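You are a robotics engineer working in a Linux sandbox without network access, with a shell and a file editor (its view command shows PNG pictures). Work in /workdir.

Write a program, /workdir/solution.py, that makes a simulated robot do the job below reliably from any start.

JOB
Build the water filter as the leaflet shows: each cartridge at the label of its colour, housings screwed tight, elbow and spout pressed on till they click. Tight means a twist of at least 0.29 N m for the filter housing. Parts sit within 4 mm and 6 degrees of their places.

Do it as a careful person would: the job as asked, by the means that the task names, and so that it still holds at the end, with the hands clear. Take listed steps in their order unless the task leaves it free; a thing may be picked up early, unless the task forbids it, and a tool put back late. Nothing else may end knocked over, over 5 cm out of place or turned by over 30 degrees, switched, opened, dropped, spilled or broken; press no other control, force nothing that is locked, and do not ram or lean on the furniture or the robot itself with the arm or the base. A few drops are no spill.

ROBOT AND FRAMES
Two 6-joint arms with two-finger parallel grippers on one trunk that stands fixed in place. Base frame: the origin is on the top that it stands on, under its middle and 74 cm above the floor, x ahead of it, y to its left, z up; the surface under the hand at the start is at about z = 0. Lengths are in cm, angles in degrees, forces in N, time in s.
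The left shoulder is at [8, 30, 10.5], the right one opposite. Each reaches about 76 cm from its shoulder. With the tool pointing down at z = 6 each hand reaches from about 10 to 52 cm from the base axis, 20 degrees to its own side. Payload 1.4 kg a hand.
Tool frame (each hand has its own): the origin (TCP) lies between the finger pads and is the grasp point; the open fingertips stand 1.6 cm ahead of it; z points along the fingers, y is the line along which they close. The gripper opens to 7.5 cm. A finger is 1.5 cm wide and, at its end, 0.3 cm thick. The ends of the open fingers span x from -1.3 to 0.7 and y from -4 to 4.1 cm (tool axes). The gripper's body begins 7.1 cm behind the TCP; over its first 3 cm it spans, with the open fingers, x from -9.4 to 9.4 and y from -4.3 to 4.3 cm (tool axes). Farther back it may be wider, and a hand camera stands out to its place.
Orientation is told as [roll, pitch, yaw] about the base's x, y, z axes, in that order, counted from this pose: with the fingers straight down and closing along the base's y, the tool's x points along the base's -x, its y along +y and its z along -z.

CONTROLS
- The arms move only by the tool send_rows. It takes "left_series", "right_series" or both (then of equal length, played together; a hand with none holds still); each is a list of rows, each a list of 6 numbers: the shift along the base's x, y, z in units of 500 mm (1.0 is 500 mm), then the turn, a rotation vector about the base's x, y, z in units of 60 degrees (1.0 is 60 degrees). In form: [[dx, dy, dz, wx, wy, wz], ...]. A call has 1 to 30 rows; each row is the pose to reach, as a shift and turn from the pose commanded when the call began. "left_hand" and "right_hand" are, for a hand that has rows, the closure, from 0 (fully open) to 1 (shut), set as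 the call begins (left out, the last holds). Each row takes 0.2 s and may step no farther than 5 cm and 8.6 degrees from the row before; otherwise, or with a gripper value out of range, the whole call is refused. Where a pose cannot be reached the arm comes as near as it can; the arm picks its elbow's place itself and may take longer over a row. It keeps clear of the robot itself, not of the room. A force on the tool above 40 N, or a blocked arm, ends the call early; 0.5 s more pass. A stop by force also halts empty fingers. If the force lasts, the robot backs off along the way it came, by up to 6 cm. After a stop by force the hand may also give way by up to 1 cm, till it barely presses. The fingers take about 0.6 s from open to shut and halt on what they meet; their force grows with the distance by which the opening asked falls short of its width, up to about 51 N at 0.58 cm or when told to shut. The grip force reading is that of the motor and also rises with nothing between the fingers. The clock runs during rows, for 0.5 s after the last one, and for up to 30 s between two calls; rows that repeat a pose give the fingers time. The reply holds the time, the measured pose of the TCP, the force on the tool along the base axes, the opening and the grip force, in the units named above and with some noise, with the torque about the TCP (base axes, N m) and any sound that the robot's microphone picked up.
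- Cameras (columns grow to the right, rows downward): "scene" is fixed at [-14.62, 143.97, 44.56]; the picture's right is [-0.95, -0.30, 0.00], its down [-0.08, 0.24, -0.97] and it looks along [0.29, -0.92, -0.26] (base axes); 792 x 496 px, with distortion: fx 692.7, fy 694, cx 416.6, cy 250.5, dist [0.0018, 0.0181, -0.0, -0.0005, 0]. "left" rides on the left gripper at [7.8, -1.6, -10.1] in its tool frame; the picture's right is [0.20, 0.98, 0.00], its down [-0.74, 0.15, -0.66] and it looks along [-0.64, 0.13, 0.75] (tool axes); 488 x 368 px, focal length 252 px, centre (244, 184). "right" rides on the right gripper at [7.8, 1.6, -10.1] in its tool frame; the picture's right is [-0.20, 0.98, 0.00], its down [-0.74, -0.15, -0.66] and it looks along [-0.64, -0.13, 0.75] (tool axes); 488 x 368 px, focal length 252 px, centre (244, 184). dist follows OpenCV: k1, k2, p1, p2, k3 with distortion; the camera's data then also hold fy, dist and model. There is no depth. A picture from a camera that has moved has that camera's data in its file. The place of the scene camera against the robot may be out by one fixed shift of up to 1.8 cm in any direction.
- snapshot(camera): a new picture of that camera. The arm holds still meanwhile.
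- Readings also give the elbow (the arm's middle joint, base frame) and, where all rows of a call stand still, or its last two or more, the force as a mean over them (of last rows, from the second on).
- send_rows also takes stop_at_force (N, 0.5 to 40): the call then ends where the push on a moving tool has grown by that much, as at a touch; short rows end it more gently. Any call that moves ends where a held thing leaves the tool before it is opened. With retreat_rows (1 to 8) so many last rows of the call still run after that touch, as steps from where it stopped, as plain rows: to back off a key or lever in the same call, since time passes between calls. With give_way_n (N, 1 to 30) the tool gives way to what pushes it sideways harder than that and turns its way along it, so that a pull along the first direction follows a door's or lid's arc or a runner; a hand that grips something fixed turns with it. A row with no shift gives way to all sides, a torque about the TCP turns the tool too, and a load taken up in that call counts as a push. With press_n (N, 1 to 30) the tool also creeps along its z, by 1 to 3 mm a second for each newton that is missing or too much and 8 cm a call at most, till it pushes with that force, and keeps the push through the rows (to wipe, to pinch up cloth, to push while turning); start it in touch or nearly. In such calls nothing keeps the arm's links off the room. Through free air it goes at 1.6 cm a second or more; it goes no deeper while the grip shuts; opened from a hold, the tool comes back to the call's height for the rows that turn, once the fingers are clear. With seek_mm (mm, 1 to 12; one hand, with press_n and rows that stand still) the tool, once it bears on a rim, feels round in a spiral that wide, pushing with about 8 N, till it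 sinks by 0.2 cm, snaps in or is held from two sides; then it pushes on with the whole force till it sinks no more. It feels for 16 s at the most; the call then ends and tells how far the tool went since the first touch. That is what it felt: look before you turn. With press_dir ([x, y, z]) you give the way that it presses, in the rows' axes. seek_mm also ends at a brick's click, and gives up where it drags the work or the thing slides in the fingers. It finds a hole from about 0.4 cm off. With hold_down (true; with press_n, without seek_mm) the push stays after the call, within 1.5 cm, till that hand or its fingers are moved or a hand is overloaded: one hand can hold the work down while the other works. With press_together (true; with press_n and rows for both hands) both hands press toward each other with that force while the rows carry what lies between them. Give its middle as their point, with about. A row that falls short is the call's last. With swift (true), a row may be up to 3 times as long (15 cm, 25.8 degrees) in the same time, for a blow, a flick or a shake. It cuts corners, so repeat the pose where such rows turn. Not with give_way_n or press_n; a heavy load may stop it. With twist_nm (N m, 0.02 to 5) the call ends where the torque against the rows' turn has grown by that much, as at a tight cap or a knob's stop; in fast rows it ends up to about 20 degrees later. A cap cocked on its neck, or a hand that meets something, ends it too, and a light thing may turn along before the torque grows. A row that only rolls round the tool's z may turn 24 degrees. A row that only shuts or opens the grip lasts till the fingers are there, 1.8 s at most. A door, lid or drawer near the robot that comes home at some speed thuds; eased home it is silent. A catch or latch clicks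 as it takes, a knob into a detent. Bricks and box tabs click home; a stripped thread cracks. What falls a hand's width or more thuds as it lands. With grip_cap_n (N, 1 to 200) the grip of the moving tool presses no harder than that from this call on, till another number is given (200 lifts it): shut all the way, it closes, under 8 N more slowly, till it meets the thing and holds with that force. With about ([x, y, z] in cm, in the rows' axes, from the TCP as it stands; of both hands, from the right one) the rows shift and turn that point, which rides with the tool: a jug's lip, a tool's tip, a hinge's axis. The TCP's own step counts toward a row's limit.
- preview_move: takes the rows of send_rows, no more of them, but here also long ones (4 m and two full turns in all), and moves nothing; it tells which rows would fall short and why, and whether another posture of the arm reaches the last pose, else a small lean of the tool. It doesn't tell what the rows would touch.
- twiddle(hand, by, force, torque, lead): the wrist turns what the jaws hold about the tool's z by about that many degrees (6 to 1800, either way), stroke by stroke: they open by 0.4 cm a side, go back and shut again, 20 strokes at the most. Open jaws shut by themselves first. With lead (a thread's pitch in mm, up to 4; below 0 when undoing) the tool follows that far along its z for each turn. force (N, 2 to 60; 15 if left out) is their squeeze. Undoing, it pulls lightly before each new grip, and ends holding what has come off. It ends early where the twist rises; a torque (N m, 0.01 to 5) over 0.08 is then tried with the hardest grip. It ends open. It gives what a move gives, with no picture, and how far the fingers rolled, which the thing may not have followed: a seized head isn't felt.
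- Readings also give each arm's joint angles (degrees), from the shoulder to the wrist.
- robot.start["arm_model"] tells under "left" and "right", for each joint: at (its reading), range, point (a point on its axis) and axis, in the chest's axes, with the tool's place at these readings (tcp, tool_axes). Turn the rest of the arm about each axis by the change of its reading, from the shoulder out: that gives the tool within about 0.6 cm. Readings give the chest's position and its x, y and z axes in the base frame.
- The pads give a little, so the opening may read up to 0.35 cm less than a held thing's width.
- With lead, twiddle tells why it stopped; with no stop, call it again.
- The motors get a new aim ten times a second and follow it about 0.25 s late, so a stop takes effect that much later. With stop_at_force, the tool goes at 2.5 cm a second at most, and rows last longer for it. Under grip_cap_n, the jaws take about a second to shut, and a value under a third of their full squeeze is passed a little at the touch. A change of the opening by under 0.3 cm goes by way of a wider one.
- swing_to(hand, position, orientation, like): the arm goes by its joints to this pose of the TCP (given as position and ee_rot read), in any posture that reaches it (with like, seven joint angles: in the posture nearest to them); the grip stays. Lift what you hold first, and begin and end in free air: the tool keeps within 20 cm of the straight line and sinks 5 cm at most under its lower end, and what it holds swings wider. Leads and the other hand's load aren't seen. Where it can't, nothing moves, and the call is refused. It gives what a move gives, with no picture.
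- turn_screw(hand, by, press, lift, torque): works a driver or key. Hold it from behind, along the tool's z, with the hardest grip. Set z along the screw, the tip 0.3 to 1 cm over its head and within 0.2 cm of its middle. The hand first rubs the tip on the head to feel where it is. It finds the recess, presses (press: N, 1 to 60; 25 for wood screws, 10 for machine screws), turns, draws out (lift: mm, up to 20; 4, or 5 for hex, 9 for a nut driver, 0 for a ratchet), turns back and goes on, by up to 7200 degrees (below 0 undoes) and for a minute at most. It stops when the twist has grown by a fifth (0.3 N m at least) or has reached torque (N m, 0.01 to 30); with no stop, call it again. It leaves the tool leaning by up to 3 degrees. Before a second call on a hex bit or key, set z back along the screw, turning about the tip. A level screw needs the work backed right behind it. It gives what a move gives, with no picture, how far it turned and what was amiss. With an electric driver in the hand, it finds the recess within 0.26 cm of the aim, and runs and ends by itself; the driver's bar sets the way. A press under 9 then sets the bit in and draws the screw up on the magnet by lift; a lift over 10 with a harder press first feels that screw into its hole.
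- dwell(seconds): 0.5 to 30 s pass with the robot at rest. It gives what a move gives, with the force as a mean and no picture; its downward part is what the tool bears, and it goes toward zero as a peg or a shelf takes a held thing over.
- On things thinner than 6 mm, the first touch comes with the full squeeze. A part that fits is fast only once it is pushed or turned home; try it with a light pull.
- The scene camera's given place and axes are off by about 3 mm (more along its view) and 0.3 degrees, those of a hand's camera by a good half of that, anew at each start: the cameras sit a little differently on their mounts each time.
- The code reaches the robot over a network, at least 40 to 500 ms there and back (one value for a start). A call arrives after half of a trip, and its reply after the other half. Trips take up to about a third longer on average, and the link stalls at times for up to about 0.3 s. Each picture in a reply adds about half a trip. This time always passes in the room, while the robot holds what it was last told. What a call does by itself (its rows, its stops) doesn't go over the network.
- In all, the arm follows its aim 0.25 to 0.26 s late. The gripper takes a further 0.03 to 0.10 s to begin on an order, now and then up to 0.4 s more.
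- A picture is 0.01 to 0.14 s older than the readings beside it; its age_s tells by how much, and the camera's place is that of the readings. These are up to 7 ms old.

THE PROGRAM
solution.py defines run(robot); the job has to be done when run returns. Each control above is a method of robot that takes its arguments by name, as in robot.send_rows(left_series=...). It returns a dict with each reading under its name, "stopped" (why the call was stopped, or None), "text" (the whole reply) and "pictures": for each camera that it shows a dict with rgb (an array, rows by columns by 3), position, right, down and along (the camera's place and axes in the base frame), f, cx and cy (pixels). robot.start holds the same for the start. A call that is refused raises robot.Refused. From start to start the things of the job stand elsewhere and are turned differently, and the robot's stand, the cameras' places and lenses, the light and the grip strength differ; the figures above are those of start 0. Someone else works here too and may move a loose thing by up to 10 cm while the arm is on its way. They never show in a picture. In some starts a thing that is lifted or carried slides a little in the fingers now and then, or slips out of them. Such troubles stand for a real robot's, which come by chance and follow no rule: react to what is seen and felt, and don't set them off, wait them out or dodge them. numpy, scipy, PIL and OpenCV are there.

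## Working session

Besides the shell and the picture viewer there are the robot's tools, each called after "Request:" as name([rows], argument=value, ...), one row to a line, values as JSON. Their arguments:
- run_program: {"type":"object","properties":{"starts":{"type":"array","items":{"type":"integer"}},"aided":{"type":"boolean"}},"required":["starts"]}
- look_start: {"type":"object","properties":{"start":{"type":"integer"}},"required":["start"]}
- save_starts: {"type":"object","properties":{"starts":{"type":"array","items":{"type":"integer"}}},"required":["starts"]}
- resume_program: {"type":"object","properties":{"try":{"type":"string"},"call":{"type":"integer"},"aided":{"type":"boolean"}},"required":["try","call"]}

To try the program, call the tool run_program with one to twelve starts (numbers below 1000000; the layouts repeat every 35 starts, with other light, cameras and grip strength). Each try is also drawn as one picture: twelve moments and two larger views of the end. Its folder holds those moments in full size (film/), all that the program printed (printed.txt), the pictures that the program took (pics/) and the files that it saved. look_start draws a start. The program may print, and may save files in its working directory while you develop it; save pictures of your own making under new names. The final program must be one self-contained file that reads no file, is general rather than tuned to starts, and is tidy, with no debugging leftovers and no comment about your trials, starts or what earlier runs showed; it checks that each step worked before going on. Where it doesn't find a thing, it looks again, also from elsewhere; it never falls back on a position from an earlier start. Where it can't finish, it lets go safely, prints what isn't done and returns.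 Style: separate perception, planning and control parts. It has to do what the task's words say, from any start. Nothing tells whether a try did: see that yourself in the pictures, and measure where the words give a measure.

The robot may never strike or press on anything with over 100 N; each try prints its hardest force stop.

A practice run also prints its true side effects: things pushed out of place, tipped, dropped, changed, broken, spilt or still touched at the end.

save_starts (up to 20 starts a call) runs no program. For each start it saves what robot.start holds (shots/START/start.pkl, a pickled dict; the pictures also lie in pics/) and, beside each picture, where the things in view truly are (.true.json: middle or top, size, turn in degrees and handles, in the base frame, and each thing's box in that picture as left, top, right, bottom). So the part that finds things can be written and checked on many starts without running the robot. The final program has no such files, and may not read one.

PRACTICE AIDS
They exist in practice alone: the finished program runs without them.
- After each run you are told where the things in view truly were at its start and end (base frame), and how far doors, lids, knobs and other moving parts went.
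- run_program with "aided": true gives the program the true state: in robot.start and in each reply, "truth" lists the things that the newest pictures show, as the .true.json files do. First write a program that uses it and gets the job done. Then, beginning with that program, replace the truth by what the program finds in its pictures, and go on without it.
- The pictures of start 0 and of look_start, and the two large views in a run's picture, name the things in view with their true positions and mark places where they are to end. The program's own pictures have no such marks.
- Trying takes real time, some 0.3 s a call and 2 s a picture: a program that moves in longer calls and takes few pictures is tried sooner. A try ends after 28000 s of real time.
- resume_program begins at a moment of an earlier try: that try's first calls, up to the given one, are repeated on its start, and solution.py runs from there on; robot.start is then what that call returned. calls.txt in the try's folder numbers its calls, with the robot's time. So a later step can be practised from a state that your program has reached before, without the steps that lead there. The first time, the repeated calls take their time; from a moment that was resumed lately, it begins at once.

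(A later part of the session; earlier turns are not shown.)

Request:
run_program(starts=[3,9,12,19], aided=true)

```text
start 3: the program ran to its end; ended at 2061 s after 1307 calls; force stops 0; side effects: none; picture: runs/014_start3/film.png
truly, at the start (base frame, cm): filter manifold middle [27.6, 11.4, 4.1], turned -89.0 degrees; housing seal middle [25.5, 34.5, 1.7], turned -90.0 degrees; cartridge washer middle [45.0, 18.5, 1.6], turned -90.0 degrees; cream filter cartridge middle [31.7, 44.1, 4.7], turned 122.0 degrees; centring cap middle [11.4, -1.6, 0.9], turned 115.0 degrees; housing seal middle [35.0, 34.5, 1.7], turned -90.0 degrees; cartridge washer middle [45.0, 11.0, 1.6], turned -90.0 degrees; black filter cartridge middle [43.5, 50.4, 4.7], turned 71.0 degrees; centring cap middle [43.5, -26.8, 1.6], turned -179.0 degrees; housing seal middle [44.5, 34.5, 1.7], turned -90.0 degrees; orange filter cartridge middle [13.8, 41.1, 4.0], turned 31.0 degrees; centring cap middle [37.3, -12.4, 1.6], turned 162.0 degrees; filter housing middle [22.6, -23.5, 6.4], turned -32.0 degrees; filter housing middle [36.6, -23.0, 6.4], turned -80.0 degrees; filter housing middle [59.1, -15.9, 5.7], turned 26.0 degrees; inlet elbow middle [50.2, 23.8, 2.4], turned -95.0 degrees
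truly, at the end (base frame, cm): filter manifold middle [27.6, 11.4, 4.1], turned -89.0 degrees; housing seal middle [27.6, 11.4, 4.1], turned -132.0 degrees; cream filter cartridge middle [27.4, 19.8, 10.1], turned 62.0 degrees; housing seal middle [27.4, 19.8, 4.1], turned -113.0 degrees; black filter cartridge middle [27.6, 11.4, 10.2], turned -13.0 degrees; centring cap middle [27.8, 3.1, 14.4], turned 155.0 degrees; housing seal middle [27.8, 3.0, 4.1], turned -150.0 degrees; orange filter cartridge middle [27.8, 3.0, 10.2], turned -117.0 degrees; centring cap middle [27.6, 11.4, 14.4], turned 127.0 degrees; filter housing middle [27.8, 3.0, 10.1], turned -49.0 degrees; filter housing middle [27.5, 19.8, 10.1], turned -59.0 degrees; filter housing middle [27.6, 11.4, 10.1], turned 64.0 degrees; inlet elbow middle [27.3, 26.3, 5.9], turned -90.0 degrees; swan-neck spout middle [25.9, -2.8, 10.6], turned -92.0 degrees; grey drying board middle [35.5, 11.0, 0.7], turned -90.0 degrees

start 9: the program ran to its end; ended at 2499 s after 1168 calls; force stops 0; side effects: none; picture: runs/014_start9/film.png
truly, at the start (base frame, cm): filter manifold middle [33.5, 6.0, 4.1], turned -90.0 degrees; cartridge washer middle [45.0, 13.5, 1.6], turned -90.0 degrees; cream filter cartridge middle [31.2, 40.2, 4.7], turned 118.0 degrees; centring cap middle [20.9, 5.9, 1.6], turned 26.0 degrees; housing seal middle [35.0, 29.5, 1.7], turned -90.0 degrees; cartridge washer middle [45.0, 6.0, 1.6], turned -90.0 degrees; black filter cartridge middle [39.3, 40.2, 4.7], turned 36.0 degrees; centring cap middle [39.1, -23.7, 1.6], turned 2.0 degrees; housing seal middle [44.5, 29.5, 1.7], turned -90.0 degrees; cartridge washer middle [45.0, -1.5, 1.6], turned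 -90.0 degrees; orange filter cartridge middle [34.7, 50.8, 4.0], turned -138.0 degrees; centring cap middle [49.1, -19.7, 1.6], turned 42.0 degrees; filter housing middle [24.4, -26.5, 6.4], turned 78.0 degrees; filter housing middle [38.1, -32.1, 6.4], turned -178.0 degrees; filter housing middle [47.8, -30.6, 6.4], turned 51.0 degrees; inlet elbow middle [49.9, 18.1, 2.4], turned 12.0 degrees
truly, at the end (base frame, cm): filter manifold middle [33.6, 6.0, 4.1], turned -90.0 degrees; housing seal middle [33.6, 6.0, 4.1], turned -119.0 degrees; cream filter cartridge middle [33.5, 14.4, 10.1], turned 60.0 degrees; centring cap middle [33.6, 14.4, 14.3], turned 51.0 degrees; housing seal middle [33.5, -2.4, 4.1], turned 130.0 degrees; black filter cartridge middle [33.5, 6.0, 10.2], turned -17.0 degrees; centring cap middle [33.5, -2.4, 14.4], turned -2.0 degrees; housing seal middle [33.6, 14.4, 4.1], turned -114.0 degrees; orange filter cartridge middle [33.5, -2.4, 10.2], turned 135.0 degrees; centring cap middle [33.6, 6.0, 14.4], turned 84.0 degrees; filter housing middle [33.6, 14.4, 10.1], turned -178.0 degrees; filter housing middle [33.5, -2.4, 10.1], turned -154.0 degrees; filter housing middle [33.6, 6.0, 10.1], turned 107.0 degrees; inlet elbow middle [39.5, 36.4, 2.4], turned 86.0 degrees; swan-neck spout middle [50.1, -3.0, 7.1], turned 173.0 degrees; grey drying board middle [35.5, 6.0, 0.7], turned -90.0 degrees

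start 12: the program ran to its end; ended at 5258 s after 1886 calls; force stops 0; side effects: none; picture: runs/014_start12/film.png
truly, at the start (base frame, cm): filter manifold middle [33.5, -14.0, 4.1], turned -90.0 degrees; housing seal middle [25.5, 9.5, 1.7], turned -90.0 degrees; cartridge washer middle [45.0, -6.5, 1.6], turned -90.0 degrees; cream filter cartridge middle [40.9, 26.3, 4.7], turned 86.0 degrees; centring cap middle [24.3, -30.3, 1.6], turned 176.0 degrees; housing seal middle [35.0, 9.5, 1.7], turned -90.0 degrees; cartridge washer middle [45.0, -14.0, 1.6], turned -90.0 degrees; black filter cartridge middle [50.8, 20.4, 4.7], turned -18.0 degrees; centring cap middle [18.2, -12.0, 1.3], turned -82.0 degrees; housing seal middle [44.5, 9.5, 1.7], turned -90.0 degrees; cartridge washer middle [45.0, -21.5, 1.6], turned -90.0 degrees; orange filter cartridge middle [32.8, 24.8, 4.7], turned 56.0 degrees; centring cap middle [10.4, -45.5, 0.9], turned -12.0 degrees; filter housing middle [25.7, -53.5, 6.4], turned 20.0 degrees; filter housing middle [30.3, -43.5, 6.4], turned 175.0 degrees; filter housing middle [48.1, -49.0, 6.4], turned 43.0 degrees
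truly, at the end (base frame, cm): filter manifold middle [33.5, -14.0, 4.1], turned -90.0 degrees; housing seal middle [33.5, -5.6, 4.2], turned -38.0 degrees; cartridge washer middle [45.0, -6.5, 1.6], turned -90.0 degrees; cream filter cartridge middle [40.9, 26.3, 4.7], turned 86.0 degrees; centring cap middle [24.3, -30.3, 1.6], turned 176.0 degrees; housing seal middle [32.2, -14.0, 5.4], turned -87.0 degrees; cartridge washer middle [45.0, -14.0, 1.6], turned -90.0 degrees; black filter cartridge middle [50.8, 20.4, 4.7], turned -18.0 degrees; centring cap middle [18.2, -12.0, 1.3], turned -82.0 degrees; housing seal middle [33.1, -13.1, 6.2], turned -126.0 degrees; cartridge washer middle [45.0, -21.5, 1.6], turned -90.0 degrees; centring cap middle [10.4, -45.5, 0.9], turned -12.0 degrees; filter housing middle [25.7, -53.5, 6.4], turned 20.0 degrees; filter housing middle [30.3, -43.5, 6.4], turned 175.0 degrees; filter housing middle [48.1, -49.0, 6.4], turned 43.0 degrees; inlet elbow middle [47.6, -1.1, 2.4], turned 14.0 degrees

start 19: the program ran to its end; ended at 1253 s after 728 calls; force stops 0; side effects: none; picture: runs/014_start19/film.png
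truly, at the start (base frame, cm): filter manifold middle [33.5, 11.0, 4.1], turned -90.0 degrees; housing seal middle [25.5, 34.5, 1.7], turned -90.0 degrees; cartridge washer middle [45.0, 18.5, 1.6], turned -90.0 degrees; cream filter cartridge middle [37.3, 41.7, 4.7], turned 70.0 degrees; centring cap middle [10.5, -3.0, 0.9], turned -38.0 degrees; housing seal middle [35.0, 34.5, 1.7], turned -90.0 degrees; cartridge washer middle [45.0, 11.0, 1.6], turned -90.0 degrees; black filter cartridge middle [47.2, 42.7, 4.7], turned -173.0 degrees; centring cap middle [22.4, 2.8, 1.6], turned 144.0 degrees; housing seal middle [44.5, 34.5, 1.7], turned -90.0 degrees; cartridge washer middle [45.0, 3.5, 1.6], turned -90.0 degrees; orange filter cartridge middle [30.9, 49.3, 4.7], turned -172.0 degrees; centring cap middle [42.4, -27.2, 1.6], turned 165.0 degrees; filter housing middle [20.5, -20.2, 6.4], turned 20.0 degrees; filter housing middle [32.5, -25.4, 6.4], turned -145.0 degrees; filter housing middle [47.2, -19.1, 6.4], turned 167.0 degrees
truly, at the end (base frame, cm): filter manifold middle [33.5, 11.0, 4.1], turned -90.0 degrees; housing seal middle [33.5, 19.4, 4.1], turned -133.0 degrees; cream filter cartridge middle [33.5, 19.4, 10.1], turned 22.0 degrees; centring cap middle [33.5, 11.0, 14.4], turned -129.0 degrees; housing seal middle [33.4, 2.6, 4.1], turned -45.0 degrees; black filter cartridge middle [33.4, 11.0, 10.2], turned 139.0 degrees; centring cap middle [33.4, 19.4, 14.3], turned -176.0 degrees; housing seal middle [33.5, 11.0, 4.1], turned -104.0 degrees; orange filter cartridge middle [33.4, 2.6, 10.2], turned 95.0 degrees; centring cap middle [33.4, 2.6, 14.4], turned 152.0 degrees; filter housing middle [33.5, 19.4, 10.1], turned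 82.0 degrees; filter housing middle [33.5, 2.6, 10.1], turned -106.0 degrees; filter housing middle [33.5, 11.0, 10.1], turned -148.0 degrees; inlet elbow middle [33.5, 25.8, 5.9], turned -91.0 degrees; swan-neck spout middle [31.4, -3.3, 10.6], turned -89.0 degrees; grey drying board middle [35.5, 11.0, 0.7], turned -90.0 degrees
```

```bash
cd /workdir; cat /tmp/tplan.txt; for s in 3 9 12 19; do echo == $s; grep -E "PRINT|END|Trace" runs/014_start$s/log.txt | cut -c1-150 | uniq -c; done
```

```text
0 6s Cb:l-60/6>30,48 ca:r18/3>16,6 el:l-0/4>16,2 sp:r15/1>16,-2
1 3s 
2 5s Cc:l-60/6>14,58 el:l-0/1>16,-2 SP!!dst[41. -2.]y82
3 3s 
4 4s HO!!src[ 55. -14.]y1 el:l15/1>34,44
5 5s Cb:l-60/6>32,44 HO!!dst[ 25. -20.]y134 el:l15/2>30,-12 SP!!dst[40.  1.]y-162
6 4s sp:l58/6>16,-2
7 6s wa:r-0/9 Cb:l60/6>14,8 el:l15/2>16,2 sp:r15/1>16,8 sp:l-0/1>16,2
8 3s 
9 5s ho:r12/1>16,-2 el:l15/2>36,34 sp:r15/2>16,-2
10 5s Cc:l60/6>32,44 Cb:l60/6>32,44 el:l15/1>38,26
11 5s Cc:l60/5>36,28 el:l15/4>36,24 sp:l58/7>16,-2
12 3s 
13 4s sp:r15/1>30,-12
14 5s Cb:l60/6>32,44 sp:r58/5>34,-22
15 4s Cb:l-60/6>14,60 sp:r58/5>30,-12
16 4s Co:l-45/7>26,52
17 4s ca:r-0/3>16,-2 el:l30/4>32,14
18 5s Co:l60/5>16,2 sp:r-0/3>16,-2
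19 3s 
20 5s ho:r45/3>36,-20 el:l-0/1>14,8 sp:l58/6>16,-2
21 4s Cc:l-45/6>24,42 Cb:l-60/6>24,42 Co:l-60/6>30,48
22 5s ca:r36/6>26,-8 ho:r12/1>30,-12 el:l15/1>30,-12 sp:r45/4>30,-12
23 5s ca:r-0/1>16,-2 el:l-0/1>16,2 sp:r15/1>16,-2
24 6s Cb:l-60/6>32,44 el:l-0/1>32,44 sp:l30/2>30,-12 sp:r-0/1>14,-10
25 6s Cb:l-60/6>30,54 Co:l60/5>16,58 ca:r-0/1>16,-2 el:l15/1>16,2 sp:r15/1>16,-2
26 4s el:r-0/4>24,6 sp:r15/4>16,-2
27 4s Cc:l-60/6>32,44 el:l-0/1>16,2
28 3s wa:l40/12 ho:r12/1>16,8
29 4s ca:r-0/1>16,6 el:l-0/4>16,2
30 5s NOROUTEho el:l-0/1>14,6
31 3s ho:r-0/1>16,-2
32 7s Cc:l-60/6>30,48 Co:l60/5>14,60 sp:l15/1>32,44 el:l-0/1>18,-8 sp:l45/3>30,-12
33 4s el:l-0/1>16,2
34 3s Cb:l-60/6>30,48
== 3
      1 PRINT Trying again: the seal doesn't go on.
      1 PRINT Trying again: the left arm was stopped in row 5 (left hand): the held thing left the tool; the commanded pose is now the measured one.
      1 PRINT Trying again: the seal has slipped out.
      1 PRINT Trying again: the washer doesn't go on.
      1 PRINT Trying again: the cap doesn't go on.
     13 PRINT Trying again: the manifold isn't where it was.
      1 PRINT Trying again: the elbow isn't where it was.
      1 PRINT The filter is built.
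      1 END cpu 78
== 9
      1 PRINT Trying again: the fingers have missed the washer.
      1 PRINT Trying again: the washer has moved.
      1 PRINT Trying again: the elbow isn't where it was.
     23 PRINT Trying again: the manifold isn't where it was.
      1 PRINT Giving up the manifold isn't where it was
      1 PRINT Not done: elbow at IN, spout at OUT.
      1 END cpu 82
== 12
      1 PRINT Trying again: the right arm was stopped in row 16 (right hand): the held thing left the tool; the commanded pose is now the measured one.
      1 PRINT Trying again: the seal doesn't go on.
      1 PRINT Trying again: the left arm was stopped in row 4 (left hand): the held thing left the tool; the commanded pose is now the measured one.
      1 PRINT Trying again: the seal has slipped out.
     22 PRINT Trying again: no way is found to mount the seal.
      1 PRINT Giving up no way is found to mount the seal
      1 PRINT Not done: seal at station 2, seal at station 3, washer at station 1, washer at station 2, washer at station 3, cream cartridge at station 1, bla
      1 END cpu 785
== 19
      1 PRINT Trying again: a pose is out of reach.
      2 PRINT Trying again: the manifold isn't where it was.
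      1 PRINT The filter is built.
      1 END cpu 41
```

View /workdir/runs/014_start19/film.png

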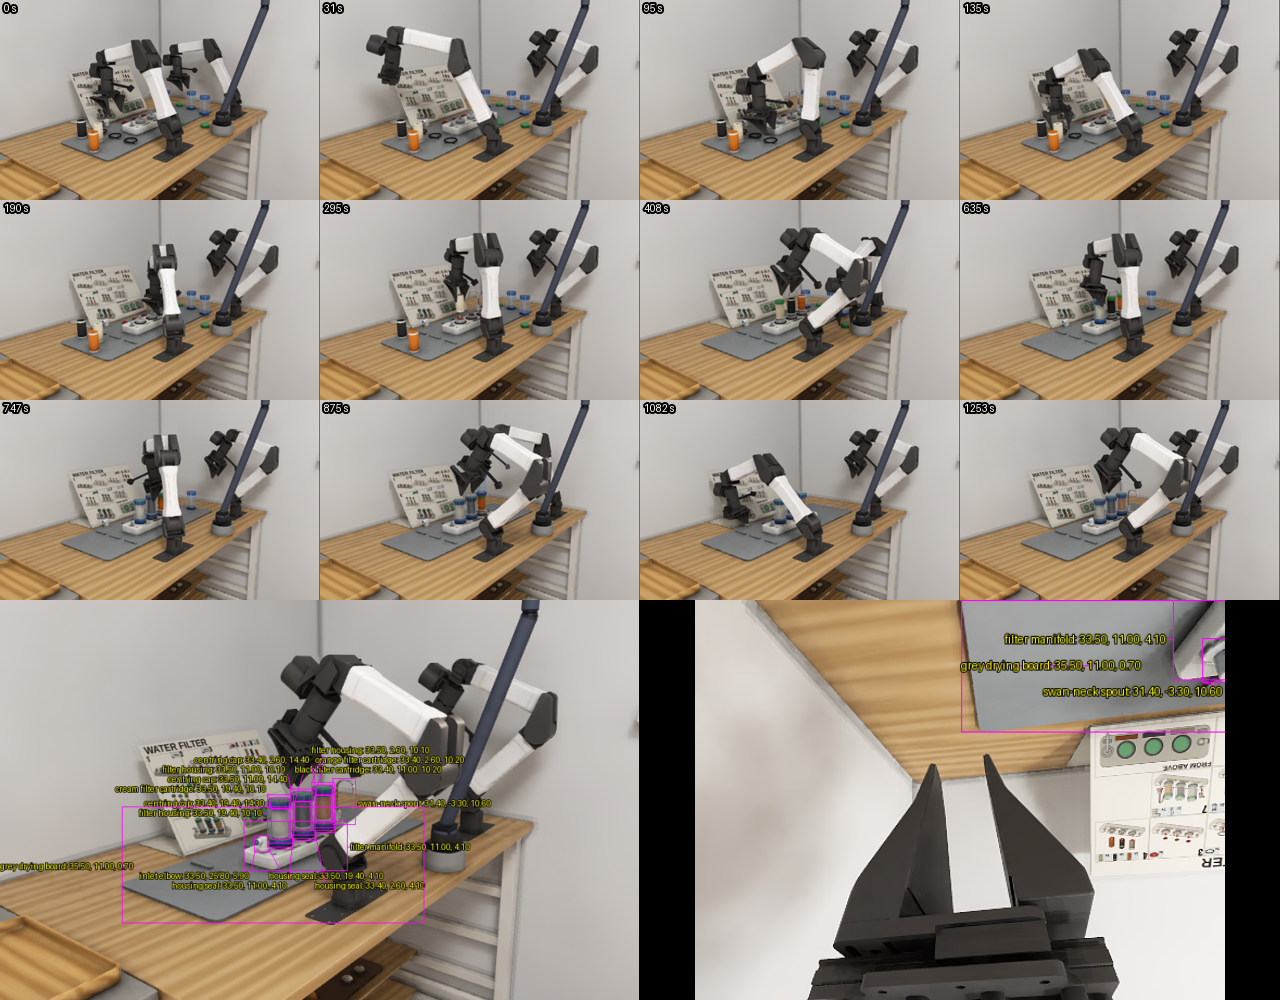

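```bash
cd /workdir; cat lg; grep -n -E "PRINT|ADVANCE|MOVE" runs/014_start19/log.txt | cut -c1-140 | tail -42
```

```text
#!/bin/bash
# lg run from to : compact log
sed -n "/$2/,/${3:-NOEND}/p" runs/$1/log.txt | grep -v ' snap ' | sed "s/send //; s/'//g; s/  */ /g; s/\(hand: 0\...\)[0-9]*/\1/; s/, /,/g; s/the commanded pose is now the measured one/CM/; s/press_dir: \[0,0,-1\]//; s/ at \[[^]]*\]//" | cut -c1-${W:-200}
227:MOVE washer left tilt -0 cost 1.0 [44.89 11.12  1.65] -> [33.48 11.23  5.71] station 2
267:=== ADVANCE washer 1 call 168 cpu 15
268:MOVE washer left tilt 10 cost 1.7 [44.89  3.6   1.64] -> [33.5   2.85  5.65] station 3
307:=== ADVANCE cream cartridge 3 call 191 cpu 16
308:MOVE cream cartridge left tilt 12 cost 1.4 [37.23 41.83  4.68] -> [33.43 19.49  6.13] station 1
346:=== ADVANCE black cartridge 2 call 214 cpu 17
347:MOVE black cartridge left tilt 12 cost 1.3 [47.16 42.82  4.67] -> [33.45 11.08  6.21] station 2
385:=== ADVANCE orange cartridge 1 call 237 cpu 18
386:MOVE orange cartridge left tilt 12 cost 1.4 [30.84 49.43  4.68] -> [33.45  2.68  6.19] station 3
422:=== ADVANCE cap 3 call 258 cpu 19
423:MOVE cap left tilt 18 cost 1.8 [22.29  2.91  1.62] -> [33.54 19.55 13.42] station 1
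459:=== ADVANCE cap 2 call 279 cpu 20
460:MOVE cap right tilt 27 cost 3.4 [10.34 -2.95  0.9 ] -> [33.48 11.09 13.45] station 2
482:PRINT Trying again: a pose is out of reach.
491:=== ADVANCE cap 2 call 297 cpu 20
492:MOVE cap right tilt 27 cost 3.4 [10.33 -2.88  0.82] -> [33.74 11.19 13.45] station 2
530:=== ADVANCE cap 1 call 320 cpu 21
531:MOVE cap right tilt 27 cost 3.6 [ 42.27 -27.11   1.6 ] -> [33.43  2.62 13.42] station 3
570:=== ADVANCE housing 3 call 344 cpu 22
571:MOVE housing left tilt 45 cost 2.4 [ 20.42 -20.11   6.42] -> [33.31 19.57  5.18] station 1
643:=== ADVANCE housing 3 call 374 cpu 23
690:=== ADVANCE housing 2 call 414 cpu 24
691:MOVE housing right tilt 45 cost 2.4 [ 47.09 -19.02   6.4 ] -> [33.38 11.02  5.09] station 2
848:=== ADVANCE housing 2 call 467 cpu 27
896:=== ADVANCE housing 1 call 508 cpu 28
897:MOVE housing right tilt 35 cost 2.0 [ 32.4  -25.29   6.41] -> [33.38  2.64  5.05] station 3
967:=== ADVANCE housing 1 call 537 cpu 29
1028:=== ADVANCE elbow 1 call 582 cpu 30
1029:MOVE elbow left tilt -20 cost 4.1 [50.31 25.7   2.41] -> [33.41 25.41  4.28] IN
1055:PRINT Trying again: the manifold isn't where it was.
1064:=== ADVANCE elbow 1 call 599 cpu 31
1072:MOVE elbow left tilt -10 cost 4.6 [50.47 25.89  2.41] -> [33.42 25.4   4.28] IN
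1100:PRINT Trying again: the manifold isn't where it was.
1109:=== ADVANCE elbow 1 call 625 cpu 33
1116:MOVE elbow left tilt -0 cost 2.9 [50.65 25.66  2.6 ] -> [16.  2.  0.] None
1140:=== ADVANCE elbow 1 call 649 cpu 36
1141:MOVE elbow left tilt -20 cost 2.0 [15.92  1.72  1.73] -> [33.44 25.41  4.28] IN
1231:=== ADVANCE spout 1 call 677 cpu 38
1232:MOVE spout right tilt 15 cost 1.2 [ 46.68 -11.31   7.09] -> [16. -2.  0.] None
1257:=== ADVANCE spout 1 call 696 cpu 40
1258:MOVE spout left tilt 30 cost 2.0 [16.42 -2.15  6.58] -> [33.57 -3.23  4.22] OUT
1342:PRINT The filter is built.
```

```bash
cd /workdir; W=170 ./lg 014_start19 "ADVANCE elbow 1 call 582" "call 599"; echo ......; W=170 ./lg 014_start19 "ADVANCE elbow 1 call 649" "call 677" | grep -v "fit cap\|fit .* cartridge" | head -70
```

```text
=== ADVANCE elbow 1 call 582 cpu 30
MOVE elbow left tilt -20 cost 4.1 [50.31 25.7 2.41] -> [33.41 25.41 4.28] IN
#583 t1014 l n21 {left_hand: 0.53} [51.24,27.83,9.29] F [-6.8,-1.8,-1.4] T [-0.01,-0.01,-0.06] w 3.52 0.0 
 fit elbow sup 0.86 n 29 moved [0.05 0.18 0.04] turn 0.3 tilt 0.1
#585 t1016 l n4 [50.47,27.43,7.39] F [3.2,0.9,-0.6] T [0.01,0.04,-0.04] w 3.52 0.1 
 fit elbow sup 0.86 n 28 moved [-0.01 -0.16 0.03] turn 0.1 tilt 0.1
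#587 t1018 l n6 [50.5,25.91,4.05] F [6.0,1.4,1.0] T [0.04,0.02,-0.05] w 3.52 0.1 
#588 t1019 l n3 [50.4,25.65,3.46] F [3.5,1.2,-0.3] T [0.02,0.01,-0.02] w 3.52 0.1 
#589 t1021 l n3 {grip_cap_n: 200,left_hand: 1.0} [50.38,25.64,3.47] F [1.9,0.3,0.3] T [0.04,-0.01,-0.02] w 1.77 54.0 
#590 t1022 l n5 [50.34,25.63,5.77] F [-0.1,-1.0,-1.1] T [0.01,-0.04,-0.01] w 1.77 53.7 
 fit elbow sup 0.48 n 4 moved [-0.04 -0.03 0. ] turn 0.2 tilt 0.9
#592 t1026 l n16 [33.62,25.15,10.38] F [1.5,-0.2,1.1] T [-0.01,0.05,-0.03] w 1.77 54.0 
 fit elbow sup 0.23 n 2 moved [ 0.15 0. -0. ] turn 0.8 tilt 0.1
 fit manifold sup 0.97 n 39 moved [0.07 0.08 0. ] turn 0.2 tilt 0.2 err [-0.01 0.19 0.04] ttilt 0 tyaw -90.0 [0.7,7.5]
 fit housing sup 0.00 n 0 moved [0. 0. 0.] turn 0.0 tilt 0.2 err [-0.09 0.09 0.04] ttilt 0 tyaw -148.0 [4.4,15.8]
 fit housing sup 0.27 n 5 moved [0.03 0.21 0.07] turn 0.4 tilt 0.4 err [-0.03 0.3 0.13] ttilt 0 tyaw 82.0 [4.4,15.8]
 fit housing sup 0.00 n 0 moved [0. 0. 0.] turn 0.0 tilt 0.2 err [-0.1 0.09 0.01] ttilt 0 tyaw -106.0 [4.4,15.8]
 fit cream cartridge sup 0.00 n 0 moved [0. 0. 0.] turn 0.0 tilt 0.2 err [-0.09 0.09 0.12] ttilt 0 tyaw 22.0 [6.1,14.1]
 fit black cartridge sup 0.00 n 0 moved [0. 0. 0.] turn 0.0 tilt 0.2 err [ 0.01 0.09 -0. ] ttilt 0 tyaw 139.0 [6.2,14.2]
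 fit orange cartridge sup 0.00 n 0 moved [0. 0. 0.] turn 0.0 tilt 0.2 err [ 0. 0.09 -0.03] ttilt 0 tyaw 95.0 [6.2,14.2]
 fit cap sup 0.00 n 0 moved [0. 0. 0.] turn 0.0 tilt 0.2 err [-0. 0.08 -0.09] ttilt 0 tyaw 152.0 [13.5,15.3]
 fit cap sup 0.00 n 0 moved [0. 0. 0.] turn 0.0 tilt 0.2 err [-0.1 0.08 -0.06] ttilt 0 tyaw -129.0 [13.5,15.3]
 fit cap sup 0.00 n 0 moved [0. 0. 0.] turn 0.0 tilt 0.2 err [0. 0.08 0.06] ttilt 0 tyaw -176.0 [13.4,15.2]
PRINT Trying again: the manifold isnt where it was.
#594 t1031 l n16 [50.23,25.69,6.06] F [3.5,0.8,1.4] T [-0.01,0.01,-0.03] w 1.77 53.9 
 fit elbow sup 0.48 n 4 moved [-0.05 -0.03 0.01] turn 0.3 tilt 0.4
#596 t1033 l n5 {stop_at_force: 15} [50.5,25.64,3.62] F [-2.0,1.0,1.2] T [0.02,0.01,-0.01] w 1.77 54.3 
#597 t1034 l n3 {left_hand: 0.53} [50.49,25.64,3.42] F [1.4,-0.1,1.8] T [0.02,0.01,-0.05] w 3.46 0.0 
#598 t1036 l n6 [50.6,27.2,8.31] F [-5.7,-1.7,-1.5] T [0.03,-0.01,-0.01] w 3.46 0.1 
 fit elbow sup 0.85 n 28 moved [0.06 0.24 0.03] turn 0.7 tilt 0.4
=== ADVANCE elbow 1 call 599 cpu 31
......
=== ADVANCE elbow 1 call 649 cpu 36
MOVE elbow left tilt -20 cost 2.0 [15.92 1.72 1.73] -> [33.44 25.41 4.28] IN
#650 t1137 l n8 {left_hand: 0.53} [15.13,-0.66,9.29] F [-0.1,0.9,0.9] T [-0.06,-0.01,0.03] w 3.46 0.1 
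 fit elbow sup 0.82 n 27 moved [-0.06 0.18 0.05] turn 0.2 tilt 0.2
#652 t1139 l n5 [15.45,0.83,6.7] F [-0.1,-3.0,0.6] T [-0.01,-0.01,0.03] w 3.46 0.1 
 fit elbow sup 0.79 n 26 moved [0.1 0.09 0.05] turn 0.2 tilt 0.1
#654 t1140 l n5 [16.11,1.86,3.36] F [-0.5,-0.9,0.2] T [0.03,0.05,0.01] w 3.46 0.0 
#655 t1142 l n3 [16.16,2.0,2.64] F [-0.1,-0.9,2.3] T [0.03,0.04,0.05] w 3.46 0.0 
#656 t1143 l n3 {grip_cap_n: 200,left_hand: 1.0} [16.16,2.08,2.66] F [-0.1,2.5,0.6] T [-0.03,0.02,0.04] w 2.16 53.9 
#657 t1145 l n5 [16.21,2.09,5.02] F [-0.3,1.3,-2.0] T [-0.01,0.01,0.03] w 2.16 54.3 
 fit elbow sup 0.65 n 8 moved [0.06 0.09 0.25] turn 3.4 tilt 3.7
#659 t1151 l n24 [31.25,10.45,23.05] F [4.1,-4.1,3.6] T [0.06,0.02,0.0] w 2.16 54.7 
#660 t1156 l n24 [36.42,25.26,13.49] F [2.8,0.8,2.0] T [0.03,0.06,-0.03] w 2.16 53.9 
 fit elbow sup 0.32 n 4 moved [-0.11 0.36 0.01] turn 0.1 tilt 0.1
 fit manifold sup 0.95 n 51 moved [ 0.04 0.1 -0.02] turn 0.1 tilt 0.2 err [-0.04 0.2 0. ] ttilt 0 tyaw -90.0 [0.7,7.5]
 fit housing sup 0.00 n 0 moved [0. 0. 0.] turn 0.0 tilt 0.2 err [-0.07 0.08 0.02] ttilt 0 tyaw -148.0 [4.4,15.8]
 fit housing sup 0.42 n 12 moved [ 0.16 -0.03 0.1 ] turn 1.2 tilt 1.0 err [0.09 0.17 0.16] ttilt 0 tyaw 82.0 [4.4,15.8]
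 fit housing sup 0.00 n 0 moved [0. 0. 0.] turn 0.0 tilt 0.2 err [-0.08 0.08 -0.01] ttilt 0 tyaw -106.0 [4.4,15.8]
#662 t1158 l n5 [33.68,25.26,10.53] F [0.5,0.1,1.8] T [0.0,0.08,0.02] w 2.16 54.2 
 fit elbow sup 0.33 n 5 moved [ 0.03 -0.06 0. ] turn 2.0 tilt 0.4
 fit manifold sup 0.94 n 37 moved [0.06 0.09 0.01] turn 0.2 tilt 0.2 err [-0.02 0.19 0.03] ttilt 0 tyaw -90.0 [0.7,7.5]
 fit housing sup 0.00 n 0 moved [0. 0. 0.] turn 0.0 tilt 0.2 err [0.07 0.05 0.08] ttilt 0 tyaw -148.0 [4.4,15.8]
 fit housing sup 0.31 n 6 moved [-0.11 0.24 0.02] turn 0.2 tilt 0.3 err [-0.01 0.29 0.13] ttilt 0 tyaw 82.0 [4.4,15.8]
 fit housing sup 0.00 n 0 moved [0. 0. 0.] turn 0.0 tilt 0.2 err [0.06 0.05 0.05] ttilt 0 tyaw -106.0 [4.4,15.8]
#664 t1160 l n3 [33.71,25.17,9.41] F [0.9,0.0,1.9] T [-0.02,0.0,-0.02] w 2.16 54.3 
 fit elbow sup 0.29 n 5 moved [ 0.06 -0.04 -0. ] turn 1.3 tilt 0.1
 fit manifold sup 0.96 n 30 moved [ 0.01 -0.01 -0.01] turn 0.0 tilt 0.2 err [-0.07 0.09 0.01] ttilt 0 tyaw -90.0 [0.7,7.5]
 fit housing sup 0.00 n 0 moved [0. 0. 0.] turn 0.0 tilt 0.2 err [0.07 0.05 0.08] ttilt 0 tyaw -148.0 [4.4,15.8]
 fit housing sup 0.20 n 3 moved [-0.09 0.12 -0. ] turn 0.1 tilt 0.2 err [-0.01 0.18 0.11] ttilt 0 tyaw 82.0 [4.4,15.8]
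 fit housing sup 0.00 n 0 moved [0. 0. 0.] turn 0.0 tilt 0.2 err [0.06 0.05 0.05] ttilt 0 tyaw -106.0 [4.4,15.8]
#666 t1161 l n2 [33.65,25.2,8.81] F [0.6,-0.1,0.6] T [-0.04,0.01,0.0] w 2.16 54.0 
 fit elbow sup 0.28 n 4 moved [ 0.03 -0.06 -0. ] turn 1.9 tilt 0.4
 fit manifold sup 0.94 n 31 moved [-0.02 0.02 -0. ] turn 0.0 tilt 0.2 err [-0.1 0.12 0.02] ttilt 0 tyaw -90.0 [0.7,7.5]
 fit housing sup 0.00 n 0 moved [0. 0. 0.] turn 0.0 tilt 0.2 err [0.07 0.05 0.08] ttilt 0 tyaw -148.0 [4.4,15.8]
 fit housing sup 0.27 n 4 moved [-0.1 0.09 0.25] turn 0.2 tilt 0.2 err [-0.02 0.15 0.36] ttilt 0 tyaw 82.0 [4.4,15.8]
 fit housing sup 0.00 n 0 moved [0. 0. 0.] turn 0.0 tilt 0.2 err [0.06 0.05 0.05] ttilt 0 tyaw -106.0 [4.4,15.8]
 rel before [ 0.04 -0.05 1.96]
#668 t1163 l n3 {stop_at_force: 15} [33.67,25.25,8.31] F [-0.1,0.2,1.0] T [-0.05,0.04,0.02] w 2.16 54.1 
#669 t1164 l n2 {stop_at_force: 15} [33.67,25.22,8.14] F [-1.1,0.3,1.3] T [-0.02,0.02,0.03] w 2.16 54.3 
#670 t1165 l n2 {stop_at_force: 15} [33.59,25.25,7.95] F [0.4,0.4,1.4] T [-0.03,0.03,0.04] w 2.16 53.9 
#671 t1166 l n3 {stop_at_force: 15} [33.62,25.21,7.74] F [0.3,1.1,4.6] T [-0.05,0.03,-0.05] w 2.16 53.7 
#672 t1168 l n4 {stop_at_force: 15} [33.63,25.23,7.56] F [-1.3,2.2,6.0] T [-0.02,0.07,0.03] w 2.16 53.9 
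#673 t1169 l n4 {stop_at_force: 25} [33.62,25.3,6.58] F [-1.1,2.3,4.1] T [0.02,0.02,0.01] w 2.16 54.3 heard: snap
#674 t1170 l n2 [33.55,25.29,6.63] F [-2.0,0.4,-0.6] T [-0.03,-0.03,-0.03] w 2.16 54.6 
 SLIDE elbow True [-0.04 -0.17 -0.21]
#675 t1172 l n3 {left_hand: 0.53} [33.59,25.31,6.63] F [1.1,0.7,-0.3] T [0.02,-0.03,-0.02] w 3.56 0.0 
#676 t1174 l n6 [33.54,26.91,11.41] F [-0.9,-0.8,-2.2] T [-0.04,-0.04,0.06] w 3.56 0.1 
 fit manifold sup 0.90 n 47 moved [-0.07 0.1 0.01] turn 0.1 tilt 0.2 err [-0.15 0.2 0.03] ttilt 0 tyaw -90.0 [0.7,7.5]
 fit housing sup 0.00 n 0 moved [0. 0. 0.] turn 0.0 tilt 0.2 err [0.07 0.05 0.08] ttilt 0 tyaw -148.0 [4.4,15.8]
 fit housing sup 0.51 n 8 moved [-0.17 0.23 0.04] turn 0.3 tilt 0.3 err [-0.07 0.29 0.16] ttilt 0 tyaw 82.0 [4.4,15.8]
 fit housing sup 0.00 n 0 moved [0. 0. 0.] turn 0.0 tilt 0.2 err [0.06 0.05 0.05] ttilt 0 tyaw -106.0 [4.4,15.8]
 fit elbow sup 0.64 n 21 moved [-0.16 0.1 0.08] turn 0.8 tilt 0.5
 SITS elbow True [-0.1 -0.16 0.08 0.21 -0.73 -0.33]
=== ADVANCE spout 1 call 677 cpu 38
```

```bash
cd /workdir && cat mont.py; d=runs/014_start19/ov; python mont.py v/a.png 3 0.6 0 $d/0586.jpg $d/0591.jpg $d/0593.jpg $d/0653.jpg $d/0658.jpg $d/0667.jpg
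```

```text
import sys
from PIL import Image
def mont(files,out,cols=2,scale=1.0,flip=False):
    ims=[Image.open(f).convert('RGB') if isinstance(f,str) else Image.fromarray(f) for f in files]
    if flip: ims=[i.rotate(180) for i in ims]
    ims=[i.resize((int(i.width*scale),int(i.height*scale)),Image.LANCZOS) for i in ims]
    w=max(i.width for i in ims);h=max(i.height for i in ims)
    W=Image.new('RGB',(w*cols,h*((len(ims)+cols-1)//cols)))
    for k,i in enumerate(ims): W.paste(i,((k%cols)*w,(k//cols)*h))
    W.save(out)
if __name__=='__main__':
    mont(sys.argv[5:],sys.argv[1],int(sys.argv[2]),float(sys.argv[3]),int(sys.argv[4]))
```

View /workdir/v/a.png

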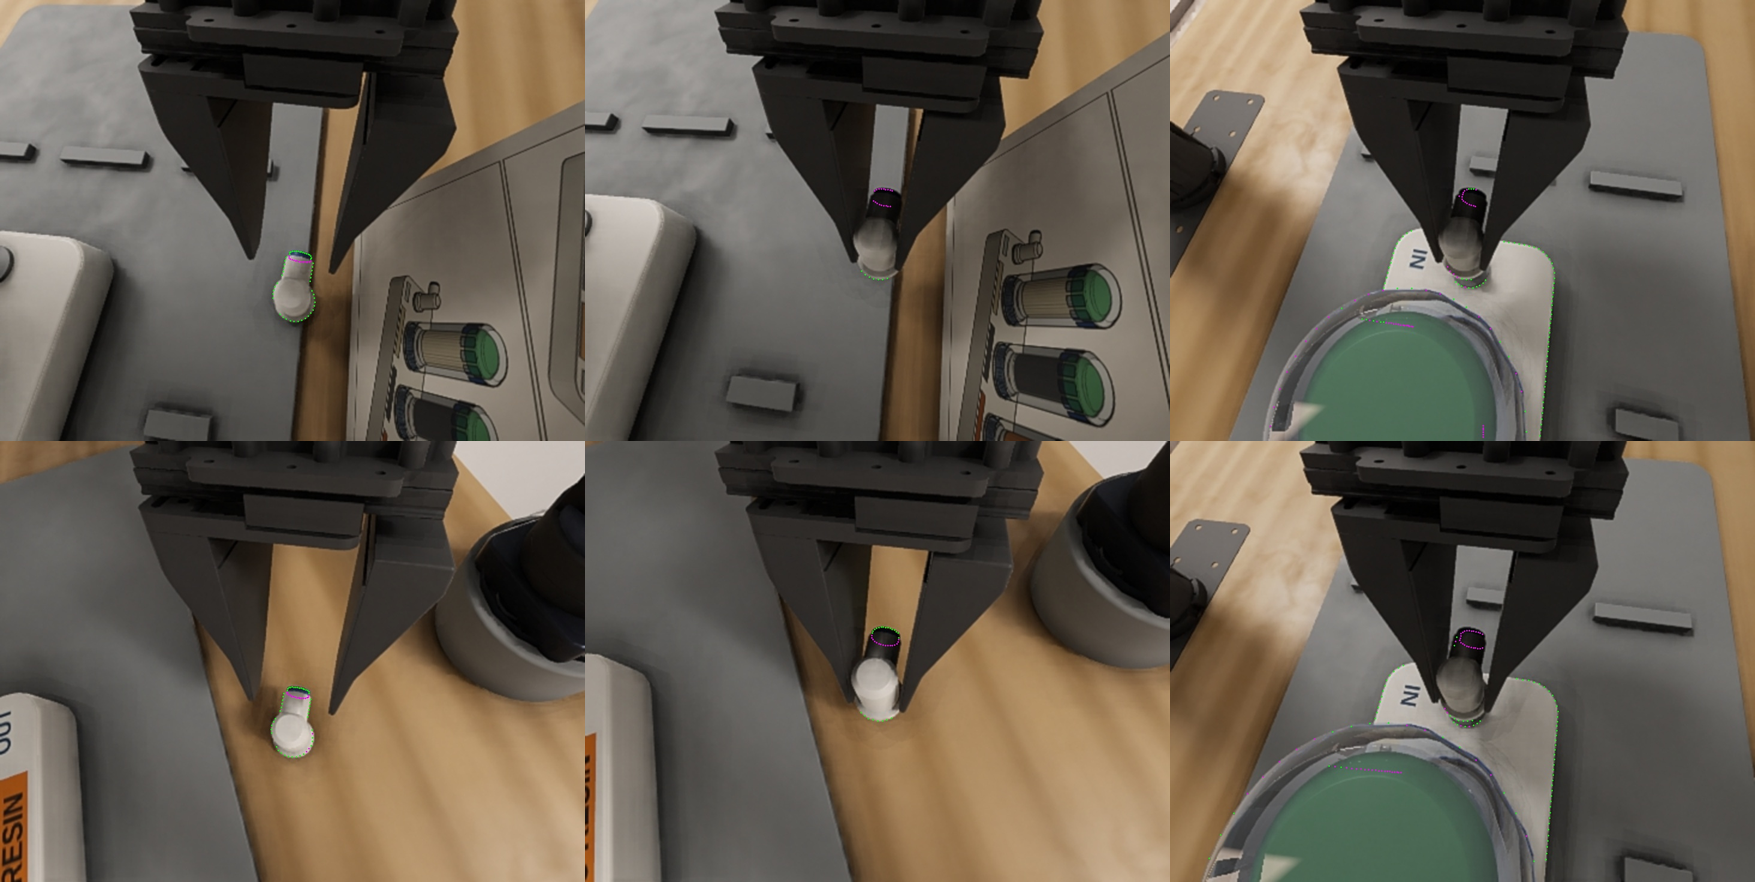

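```bash
cd /workdir && cat src/c_vision.py
```

```text
from b_arm import *
# ======================================================================================
# Perception 1: pictures, and the fitting of a body's contours to them
# ======================================================================================


class View:
    """A picture with the model of its camera; a hand's picture keeps the arm's readings."""

    def __init__(self, picture, arm=None):
        self.rgb = cv2.GaussianBlur(np.asarray(picture["rgb"], np.float32), (0, 0), 0.6)
        self.focal = np.array([picture["f"], picture.get("fy", picture["f"])])
        self.centre = np.array([picture["cx"], picture["cy"]]) - 0.5
        self.lens = picture.get("dist")
        self.size = np.array(self.rgb.shape[1::-1])
        self.pose = frame(picture["right"], picture["down"], picture["along"], picture["position"])
        self.blocked = np.zeros(self.rgb.shape[:2], np.uint8)
        self.arm = arm
        self.joints = arm and arm.joints
        self.refresh()

    def refresh(self):
        """Take on what is now known of the arm's errors."""
        if self.arm:
            self.pose = self.arm.tool(self.joints) @ self.arm.mount

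    @cached_property
    def smooth(self):
        return cv2.GaussianBlur(self.rgb, (0, 0), 2)

    @property
    def eye(self):
        return place_of(self.pose)

    def depth(self, points):
        return (points - self.eye) @ axis_of(self.pose)

    def project(self, points):
        """The pixels of points given in the base frame."""
        local = (points - self.eye) @ self.pose[:3, :3]
        flat = np.clip(local[..., :2] / np.maximum(local[..., 2:], 0.05), -40, 40)
        if self.lens is not None:
            square = np.minimum(np.sum(flat ** 2, -1, keepdims=True), 1.5)
            k1, k2, p1, p2, k3 = self.lens
            flat = (flat * (1 + square * (k1 + square * (k2 + square * k3)))
                    + 2 * flat * (flat @ [p2, p1])[..., None] + square * [p2, p1])
        return flat * self.focal + self.centre

    def cover(self, clouds, margin=0):
        """The mask of what convex clouds of points (base frame) cover, grown by a margin in pixels."""
        mask = np.zeros(self.rgb.shape[:2], np.uint8)
        for cloud in clouds:
            cloud = cloud[self.depth(cloud) > 0.5]
            if len(cloud) > 2:
                hull = cv2.convexHull(np.round(self.project(cloud)).astype(np.int32))
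                cv2.fillConvexPoly(mask, hull, 1)
                if margin:
                    cv2.polylines(mask, [hull], True, 1, 2 * margin)
        return mask

    def shows(self, pixels, hidden=None):
        """Which pixels lie in the picture, clear of the robot and of a mask."""
        inside = np.all((pixels > 2) & (pixels < self.size - 3), -1)
        return inside & (pick(self.blocked if hidden is None else self.blocked | hidden, pixels) == 0)


def pick(image, pixels):
    """The values of the nearest pixels."""
    columns = np.clip(np.round(pixels[..., 0]), 0, image.shape[1] - 1).astype(int)
    rows = np.clip(np.round(pixels[..., 1]), 0, image.shape[0] - 1).astype(int)
    return image[rows, columns]


# What a surface has more of than its surroundings, as weights of red, green and blue.
LIGHTER = np.array([0.2, 0.3, 0.5])
DARKER = np.array([-0.4, -0.4, -0.2])
REDDER = np.array([0.7, -0.7, 0.0])
GREENER = np.array([-0.8, 1.1, -0.3])
BLUER = np.array([-0.8, -0.2, 1.0])
YELLOWER = np.array([0.7, 0.3, -1.0])


@dataclass
class Silhouette:
    """The outline of a convex cloud of points. Without a contrast, any change of colour counts."""
    cloud: np.ndarray
    contrast: np.ndarray = None
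    weight: float = 1.0
    behind: tuple = ()

    def sample(self, view, pose):
        """Points on the contour (body frame) and their outward normals in the picture."""
        cloud = self.cloud[view.depth(carry(pose, self.cloud)) > 2.0]
        if len(cloud) < 3:
            return np.zeros((0, 3)), np.zeros((0, 2))
        pixels = view.project(carry(pose, cloud))
        order = cv2.convexHull(pixels.astype(np.float32), returnPoints=False)[:, 0]
        order = np.append(order, order[0])
        sides = np.diff(pixels[order], axis=0)
        length = np.append(0, np.cumsum(np.minimum(norm(sides), 200.0)))
        count = int(np.clip(length[-1] / 4, 32, 400))
        along = np.interp((np.arange(count) + 0.5) / count * length[-1], length, np.arange(len(order)))
        index = np.minimum(along.astype(int), len(sides) - 1)
        points = cloud[order[index]] + (along - index)[:, None] * (cloud[order[index + 1]] - cloud[order[index]])
        return points, unit(sides[index, ::-1] * [1, -1])


@dataclass
class Border:
    """The border of a flat face, running anticlockwise as seen from above."""
    line: np.ndarray
    contrast: np.ndarray = None
    weight: float = 1.0
    behind: tuple = ()

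    def sample(self, view, pose):
        pixels = view.project(carry(pose, self.line))
        ahead = view.depth(carry(pose, self.line)) > 3.0
        return self.line[ahead], unit(np.gradient(pixels, axis=0)[ahead, ::-1] * [-1, 1])


@dataclass
class Tube:
    """Both outlines of a round tube along a curve."""
    curve: np.ndarray
    radius: float
    contrast: np.ndarray = None
    weight: float = 1.0
    behind: tuple = ()

    def sample(self, view, pose):
        sight = self.curve - carry(inverse(pose), [view.eye])
        out = self.radius * unit(np.cross(np.gradient(self.curve, axis=0), sight))
        middles, points = np.vstack([self.curve, self.curve]), np.vstack([self.curve + out, self.curve - out])
        return points, unit(view.project(carry(pose, points)) - view.project(carry(pose, middles)))


@dataclass
class Squeezed:
    """The contour of a soft body that is pressed to a share of its width along y."""
    contour: Tube
    share: float
    contrast: np.ndarray = None
    weight: float = 1.0
    behind: tuple = ()

    def sample(self, view, pose):
        points, out = self.contour.sample(view, pose * [1, self.share, 1, 1])
        points = points * [1, self.share, 1]
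        normals = unit(np.gradient(view.project(carry(pose, points)), axis=0)[:, ::-1] * [1, -1])
        return points, normals * np.sign(np.sum(normals * out, 1))[:, None]


@dataclass
class Rim:
    """A circle on a round body where the colour changes, as far as its surface faces the camera."""
    radius: float
    height: float
    out: tuple
    facing: tuple
    contrast: np.ndarray = None
    weight: float = 1.0
    behind: tuple = ()

    def sample(self, view, pose):
        """'out' (away from the coloured side) and 'facing' are given as (radial, axial) directions."""
        points, radial = circle(self.radius, self.height), circle(1.0, 0.0)
        sight = unit(carry(inverse(pose), [view.eye]) - points)
        seen = np.sum(sight * unit(self.facing[0] * radial + self.facing[1] * Z), 1) > 0.15
        pixels = view.project(carry(pose, points))
        normals = unit((np.roll(pixels, -1, 0) - np.roll(pixels, 1, 0))[:, ::-1] * [1, -1])
        out = view.project(carry(pose, points + 0.1 * (self.out[0] * radial + self.out[1] * Z))) - pixels
        return points[seen], (normals * np.sign(np.sum(normals * out, 1))[:, None])[seen]


@dataclass
class Trace:
    """The visible contour points of a body in one view, and the edges found for them."""
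    points: np.ndarray
    normals: np.ndarray
    contrasts: np.ndarray
    weights: np.ndarray
    edges: np.ndarray = None
    strengths: np.ndarray = None

    def gaps(self, view, pose):
        """How far, in pixels, each contour point lies outside its edge."""
        return np.sum((view.project(carry(pose, self.points)) - self.edges) * self.normals, -1)


def trace(view, contours, pose, hidden=None, whole=False):
    """The contours as far as they show; 'whole' keeps what is masked or outside the picture, too."""
    columns = []
    for contour in contours:
        points, normals = contour.sample(view, pose)
        pixels = view.project(carry(pose, points))
        seen = view.shows(pixels, hidden) | whole
        if contour.behind and seen.any():
            seen &= pick(view.cover([carry(pose, cloud) for cloud in contour.behind], 1), pixels) == 0
        contrast = np.zeros(3) if contour.contrast is None else contour.contrast
        columns.append((points[seen], normals[seen], np.tile(contrast, (seen.sum(), 1)),
                        np.full(seen.sum(), contour.weight)))
    return Trace(*map(np.concatenate, zip(*columns)))


def edge_response(change, contrasts):
    """How much a change of colour from outside to inside looks like the expected edge."""
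    signed = np.sum(change * contrasts, -1)
    return np.where(contrasts.any(-1), np.maximum(signed, 0), 0.6 * norm(change))


def find_edges(view, outline, pose, reach):
    """Look along each normal, up to 'reach' pixels, for the best edge."""
    offsets = np.arange(-reach - 2, reach + 2.1, 0.5)
    pixels = view.project(carry(pose, outline.points))
    probes = (pixels[:, None] + offsets[:, None] * outline.normals[:, None]).astype(np.float32)
    colours = cv2.remap(view.rgb, probes, None, cv2.INTER_CUBIC, borderMode=cv2.BORDER_REPLICATE)
    response = edge_response(colours[:, :-4] - colours[:, 4:], outline.contrasts[:, None])
    before, middle, after, offsets = response[:, :-2], response[:, 1:-1], response[:, 2:], offsets[3:-3]
    merit = middle / (middle + 25) * np.exp(-0.5 * (offsets / reach) ** 2) * ((middle >= before) & (middle > after))
    best = np.arange(len(pixels)), merit.argmax(1)
    bend = np.maximum(2 * middle[best] - before[best] - after[best], 1e-6)
    found = offsets[best[1]] + np.clip(0.25 * (after[best] - before[best]) / bend, -0.25, 0.25)
    outline.edges = pixels + found[:, None] * outline.normals
    outline.strengths = np.clip((middle[best] - 3) / 9, 0, 1) * (merit[best] > 0)


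def rank_poses(view, contours, pose, candidates, hidden=None, blur=2.0, whole=False):
    """How well the contours, as seen at 'pose', match the picture's edges at each candidate pose."""
    outline = trace(view, contours, pose, hidden, whole)
    keep = slice(None, None, len(outline.points) // 160 + 1)
    normals, weights = outline.normals[keep], outline.weights[keep]
    smooth = view.smooth if blur == 2 else cv2.GaussianBlur(view.rgb, (0, 0), blur)
    pixels = view.project(carry(candidates, outline.points[keep]))
    change = pick(smooth, pixels - blur * normals) - pick(smooth, pixels + blur * normals)
    response = edge_response(change, outline.contrasts[keep]) * view.shows(pixels, hidden)
    return response / (response + 25) @ weights / max(weights.sum(), 1.0)


@dataclass
class Fit:
    pose: np.ndarray
    support: float  # the share of the visible contour that lies on an edge
    count: float  # the number of such contour points
    information: np.ndarray  # what the pictures tell of a step of the body, in its own frame
    traces: list

    @property
    def witnesses(self):
        """The number of views that bear the fit out, each by itself."""
        hits = [outline.strengths * (np.abs(outline.gaps(view, self.pose)) < 1.5) for view, outline in self.traces]
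        return sum(hit.sum() > 10 and hit.mean() > 0.35 for hit in hits)


EDGE_NOISE = 0.8  # pixels
EDGE_SWELL = 0.4  # blur and shade move all of a body's edges out or in by about so many pixels


def tether(pose, spread):
    """The stiffness that keeps a body within 'spread' of a pose: three shifts and three turns of its parent frame."""
    axes = np.kron(np.eye(2), pose[:3, :3])
    return axes.T @ np.diag(np.asarray(spread, float) ** -2) @ axes


def fit_body(views, contours, pose, stiffness, hidden=None, start=None, reaches=(6, 4, 3, 2, 2)):
    """Move a body, which is tethered to 'pose', till its contours lie on the edges of the views."""
    hidden = hidden or [None] * len(views)
    probes = nudge(np.vstack([np.zeros(6), 0.01 * np.eye(6)]))
    current = pose if start is None else start
    for reach in reaches:
        traces = [(view, trace(view, contours, current, mask)) for view, mask in zip(views, hidden)]
        traces = [(view, outline) for view, outline in traces if len(outline.points)]
        if not traces:
            return Fit(pose, 0.0, 0.0, np.zeros((6, 6)), [])
        for view, outline in traces:
            find_edges(view, outline, current, reach)
        weights = np.concatenate([outline.weights for _, outline in traces])
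        strengths = np.concatenate([outline.strengths for _, outline in traces])
        for scale in (0.6 * reach, 0.35 * reach, 0.25 * reach):
            gaps = np.hstack([outline.gaps(view, current @ probes) for view, outline in traces])
            slopes = (gaps[1:] - gaps[0]) / 0.01
            trust = weights * strengths / (1 + (gaps[0] / max(scale, 0.7)) ** 2) / EDGE_NOISE ** 2
            weighted = (slopes - (slopes @ trust / (trust.sum() + EDGE_SWELL ** -2))[:, None]) * trust
            information = weighted @ slopes.T
            pull = weighted @ gaps[0] + stiffness @ step_of(inverse(pose) @ current)
            current = current @ nudge(-np.linalg.solve(information + stiffness, pull))
    count = np.sum(weights * strengths * np.exp(-0.5 * gaps[0] ** 2))
    return Fit(current, count / weights.sum(), count, information, traces)
```

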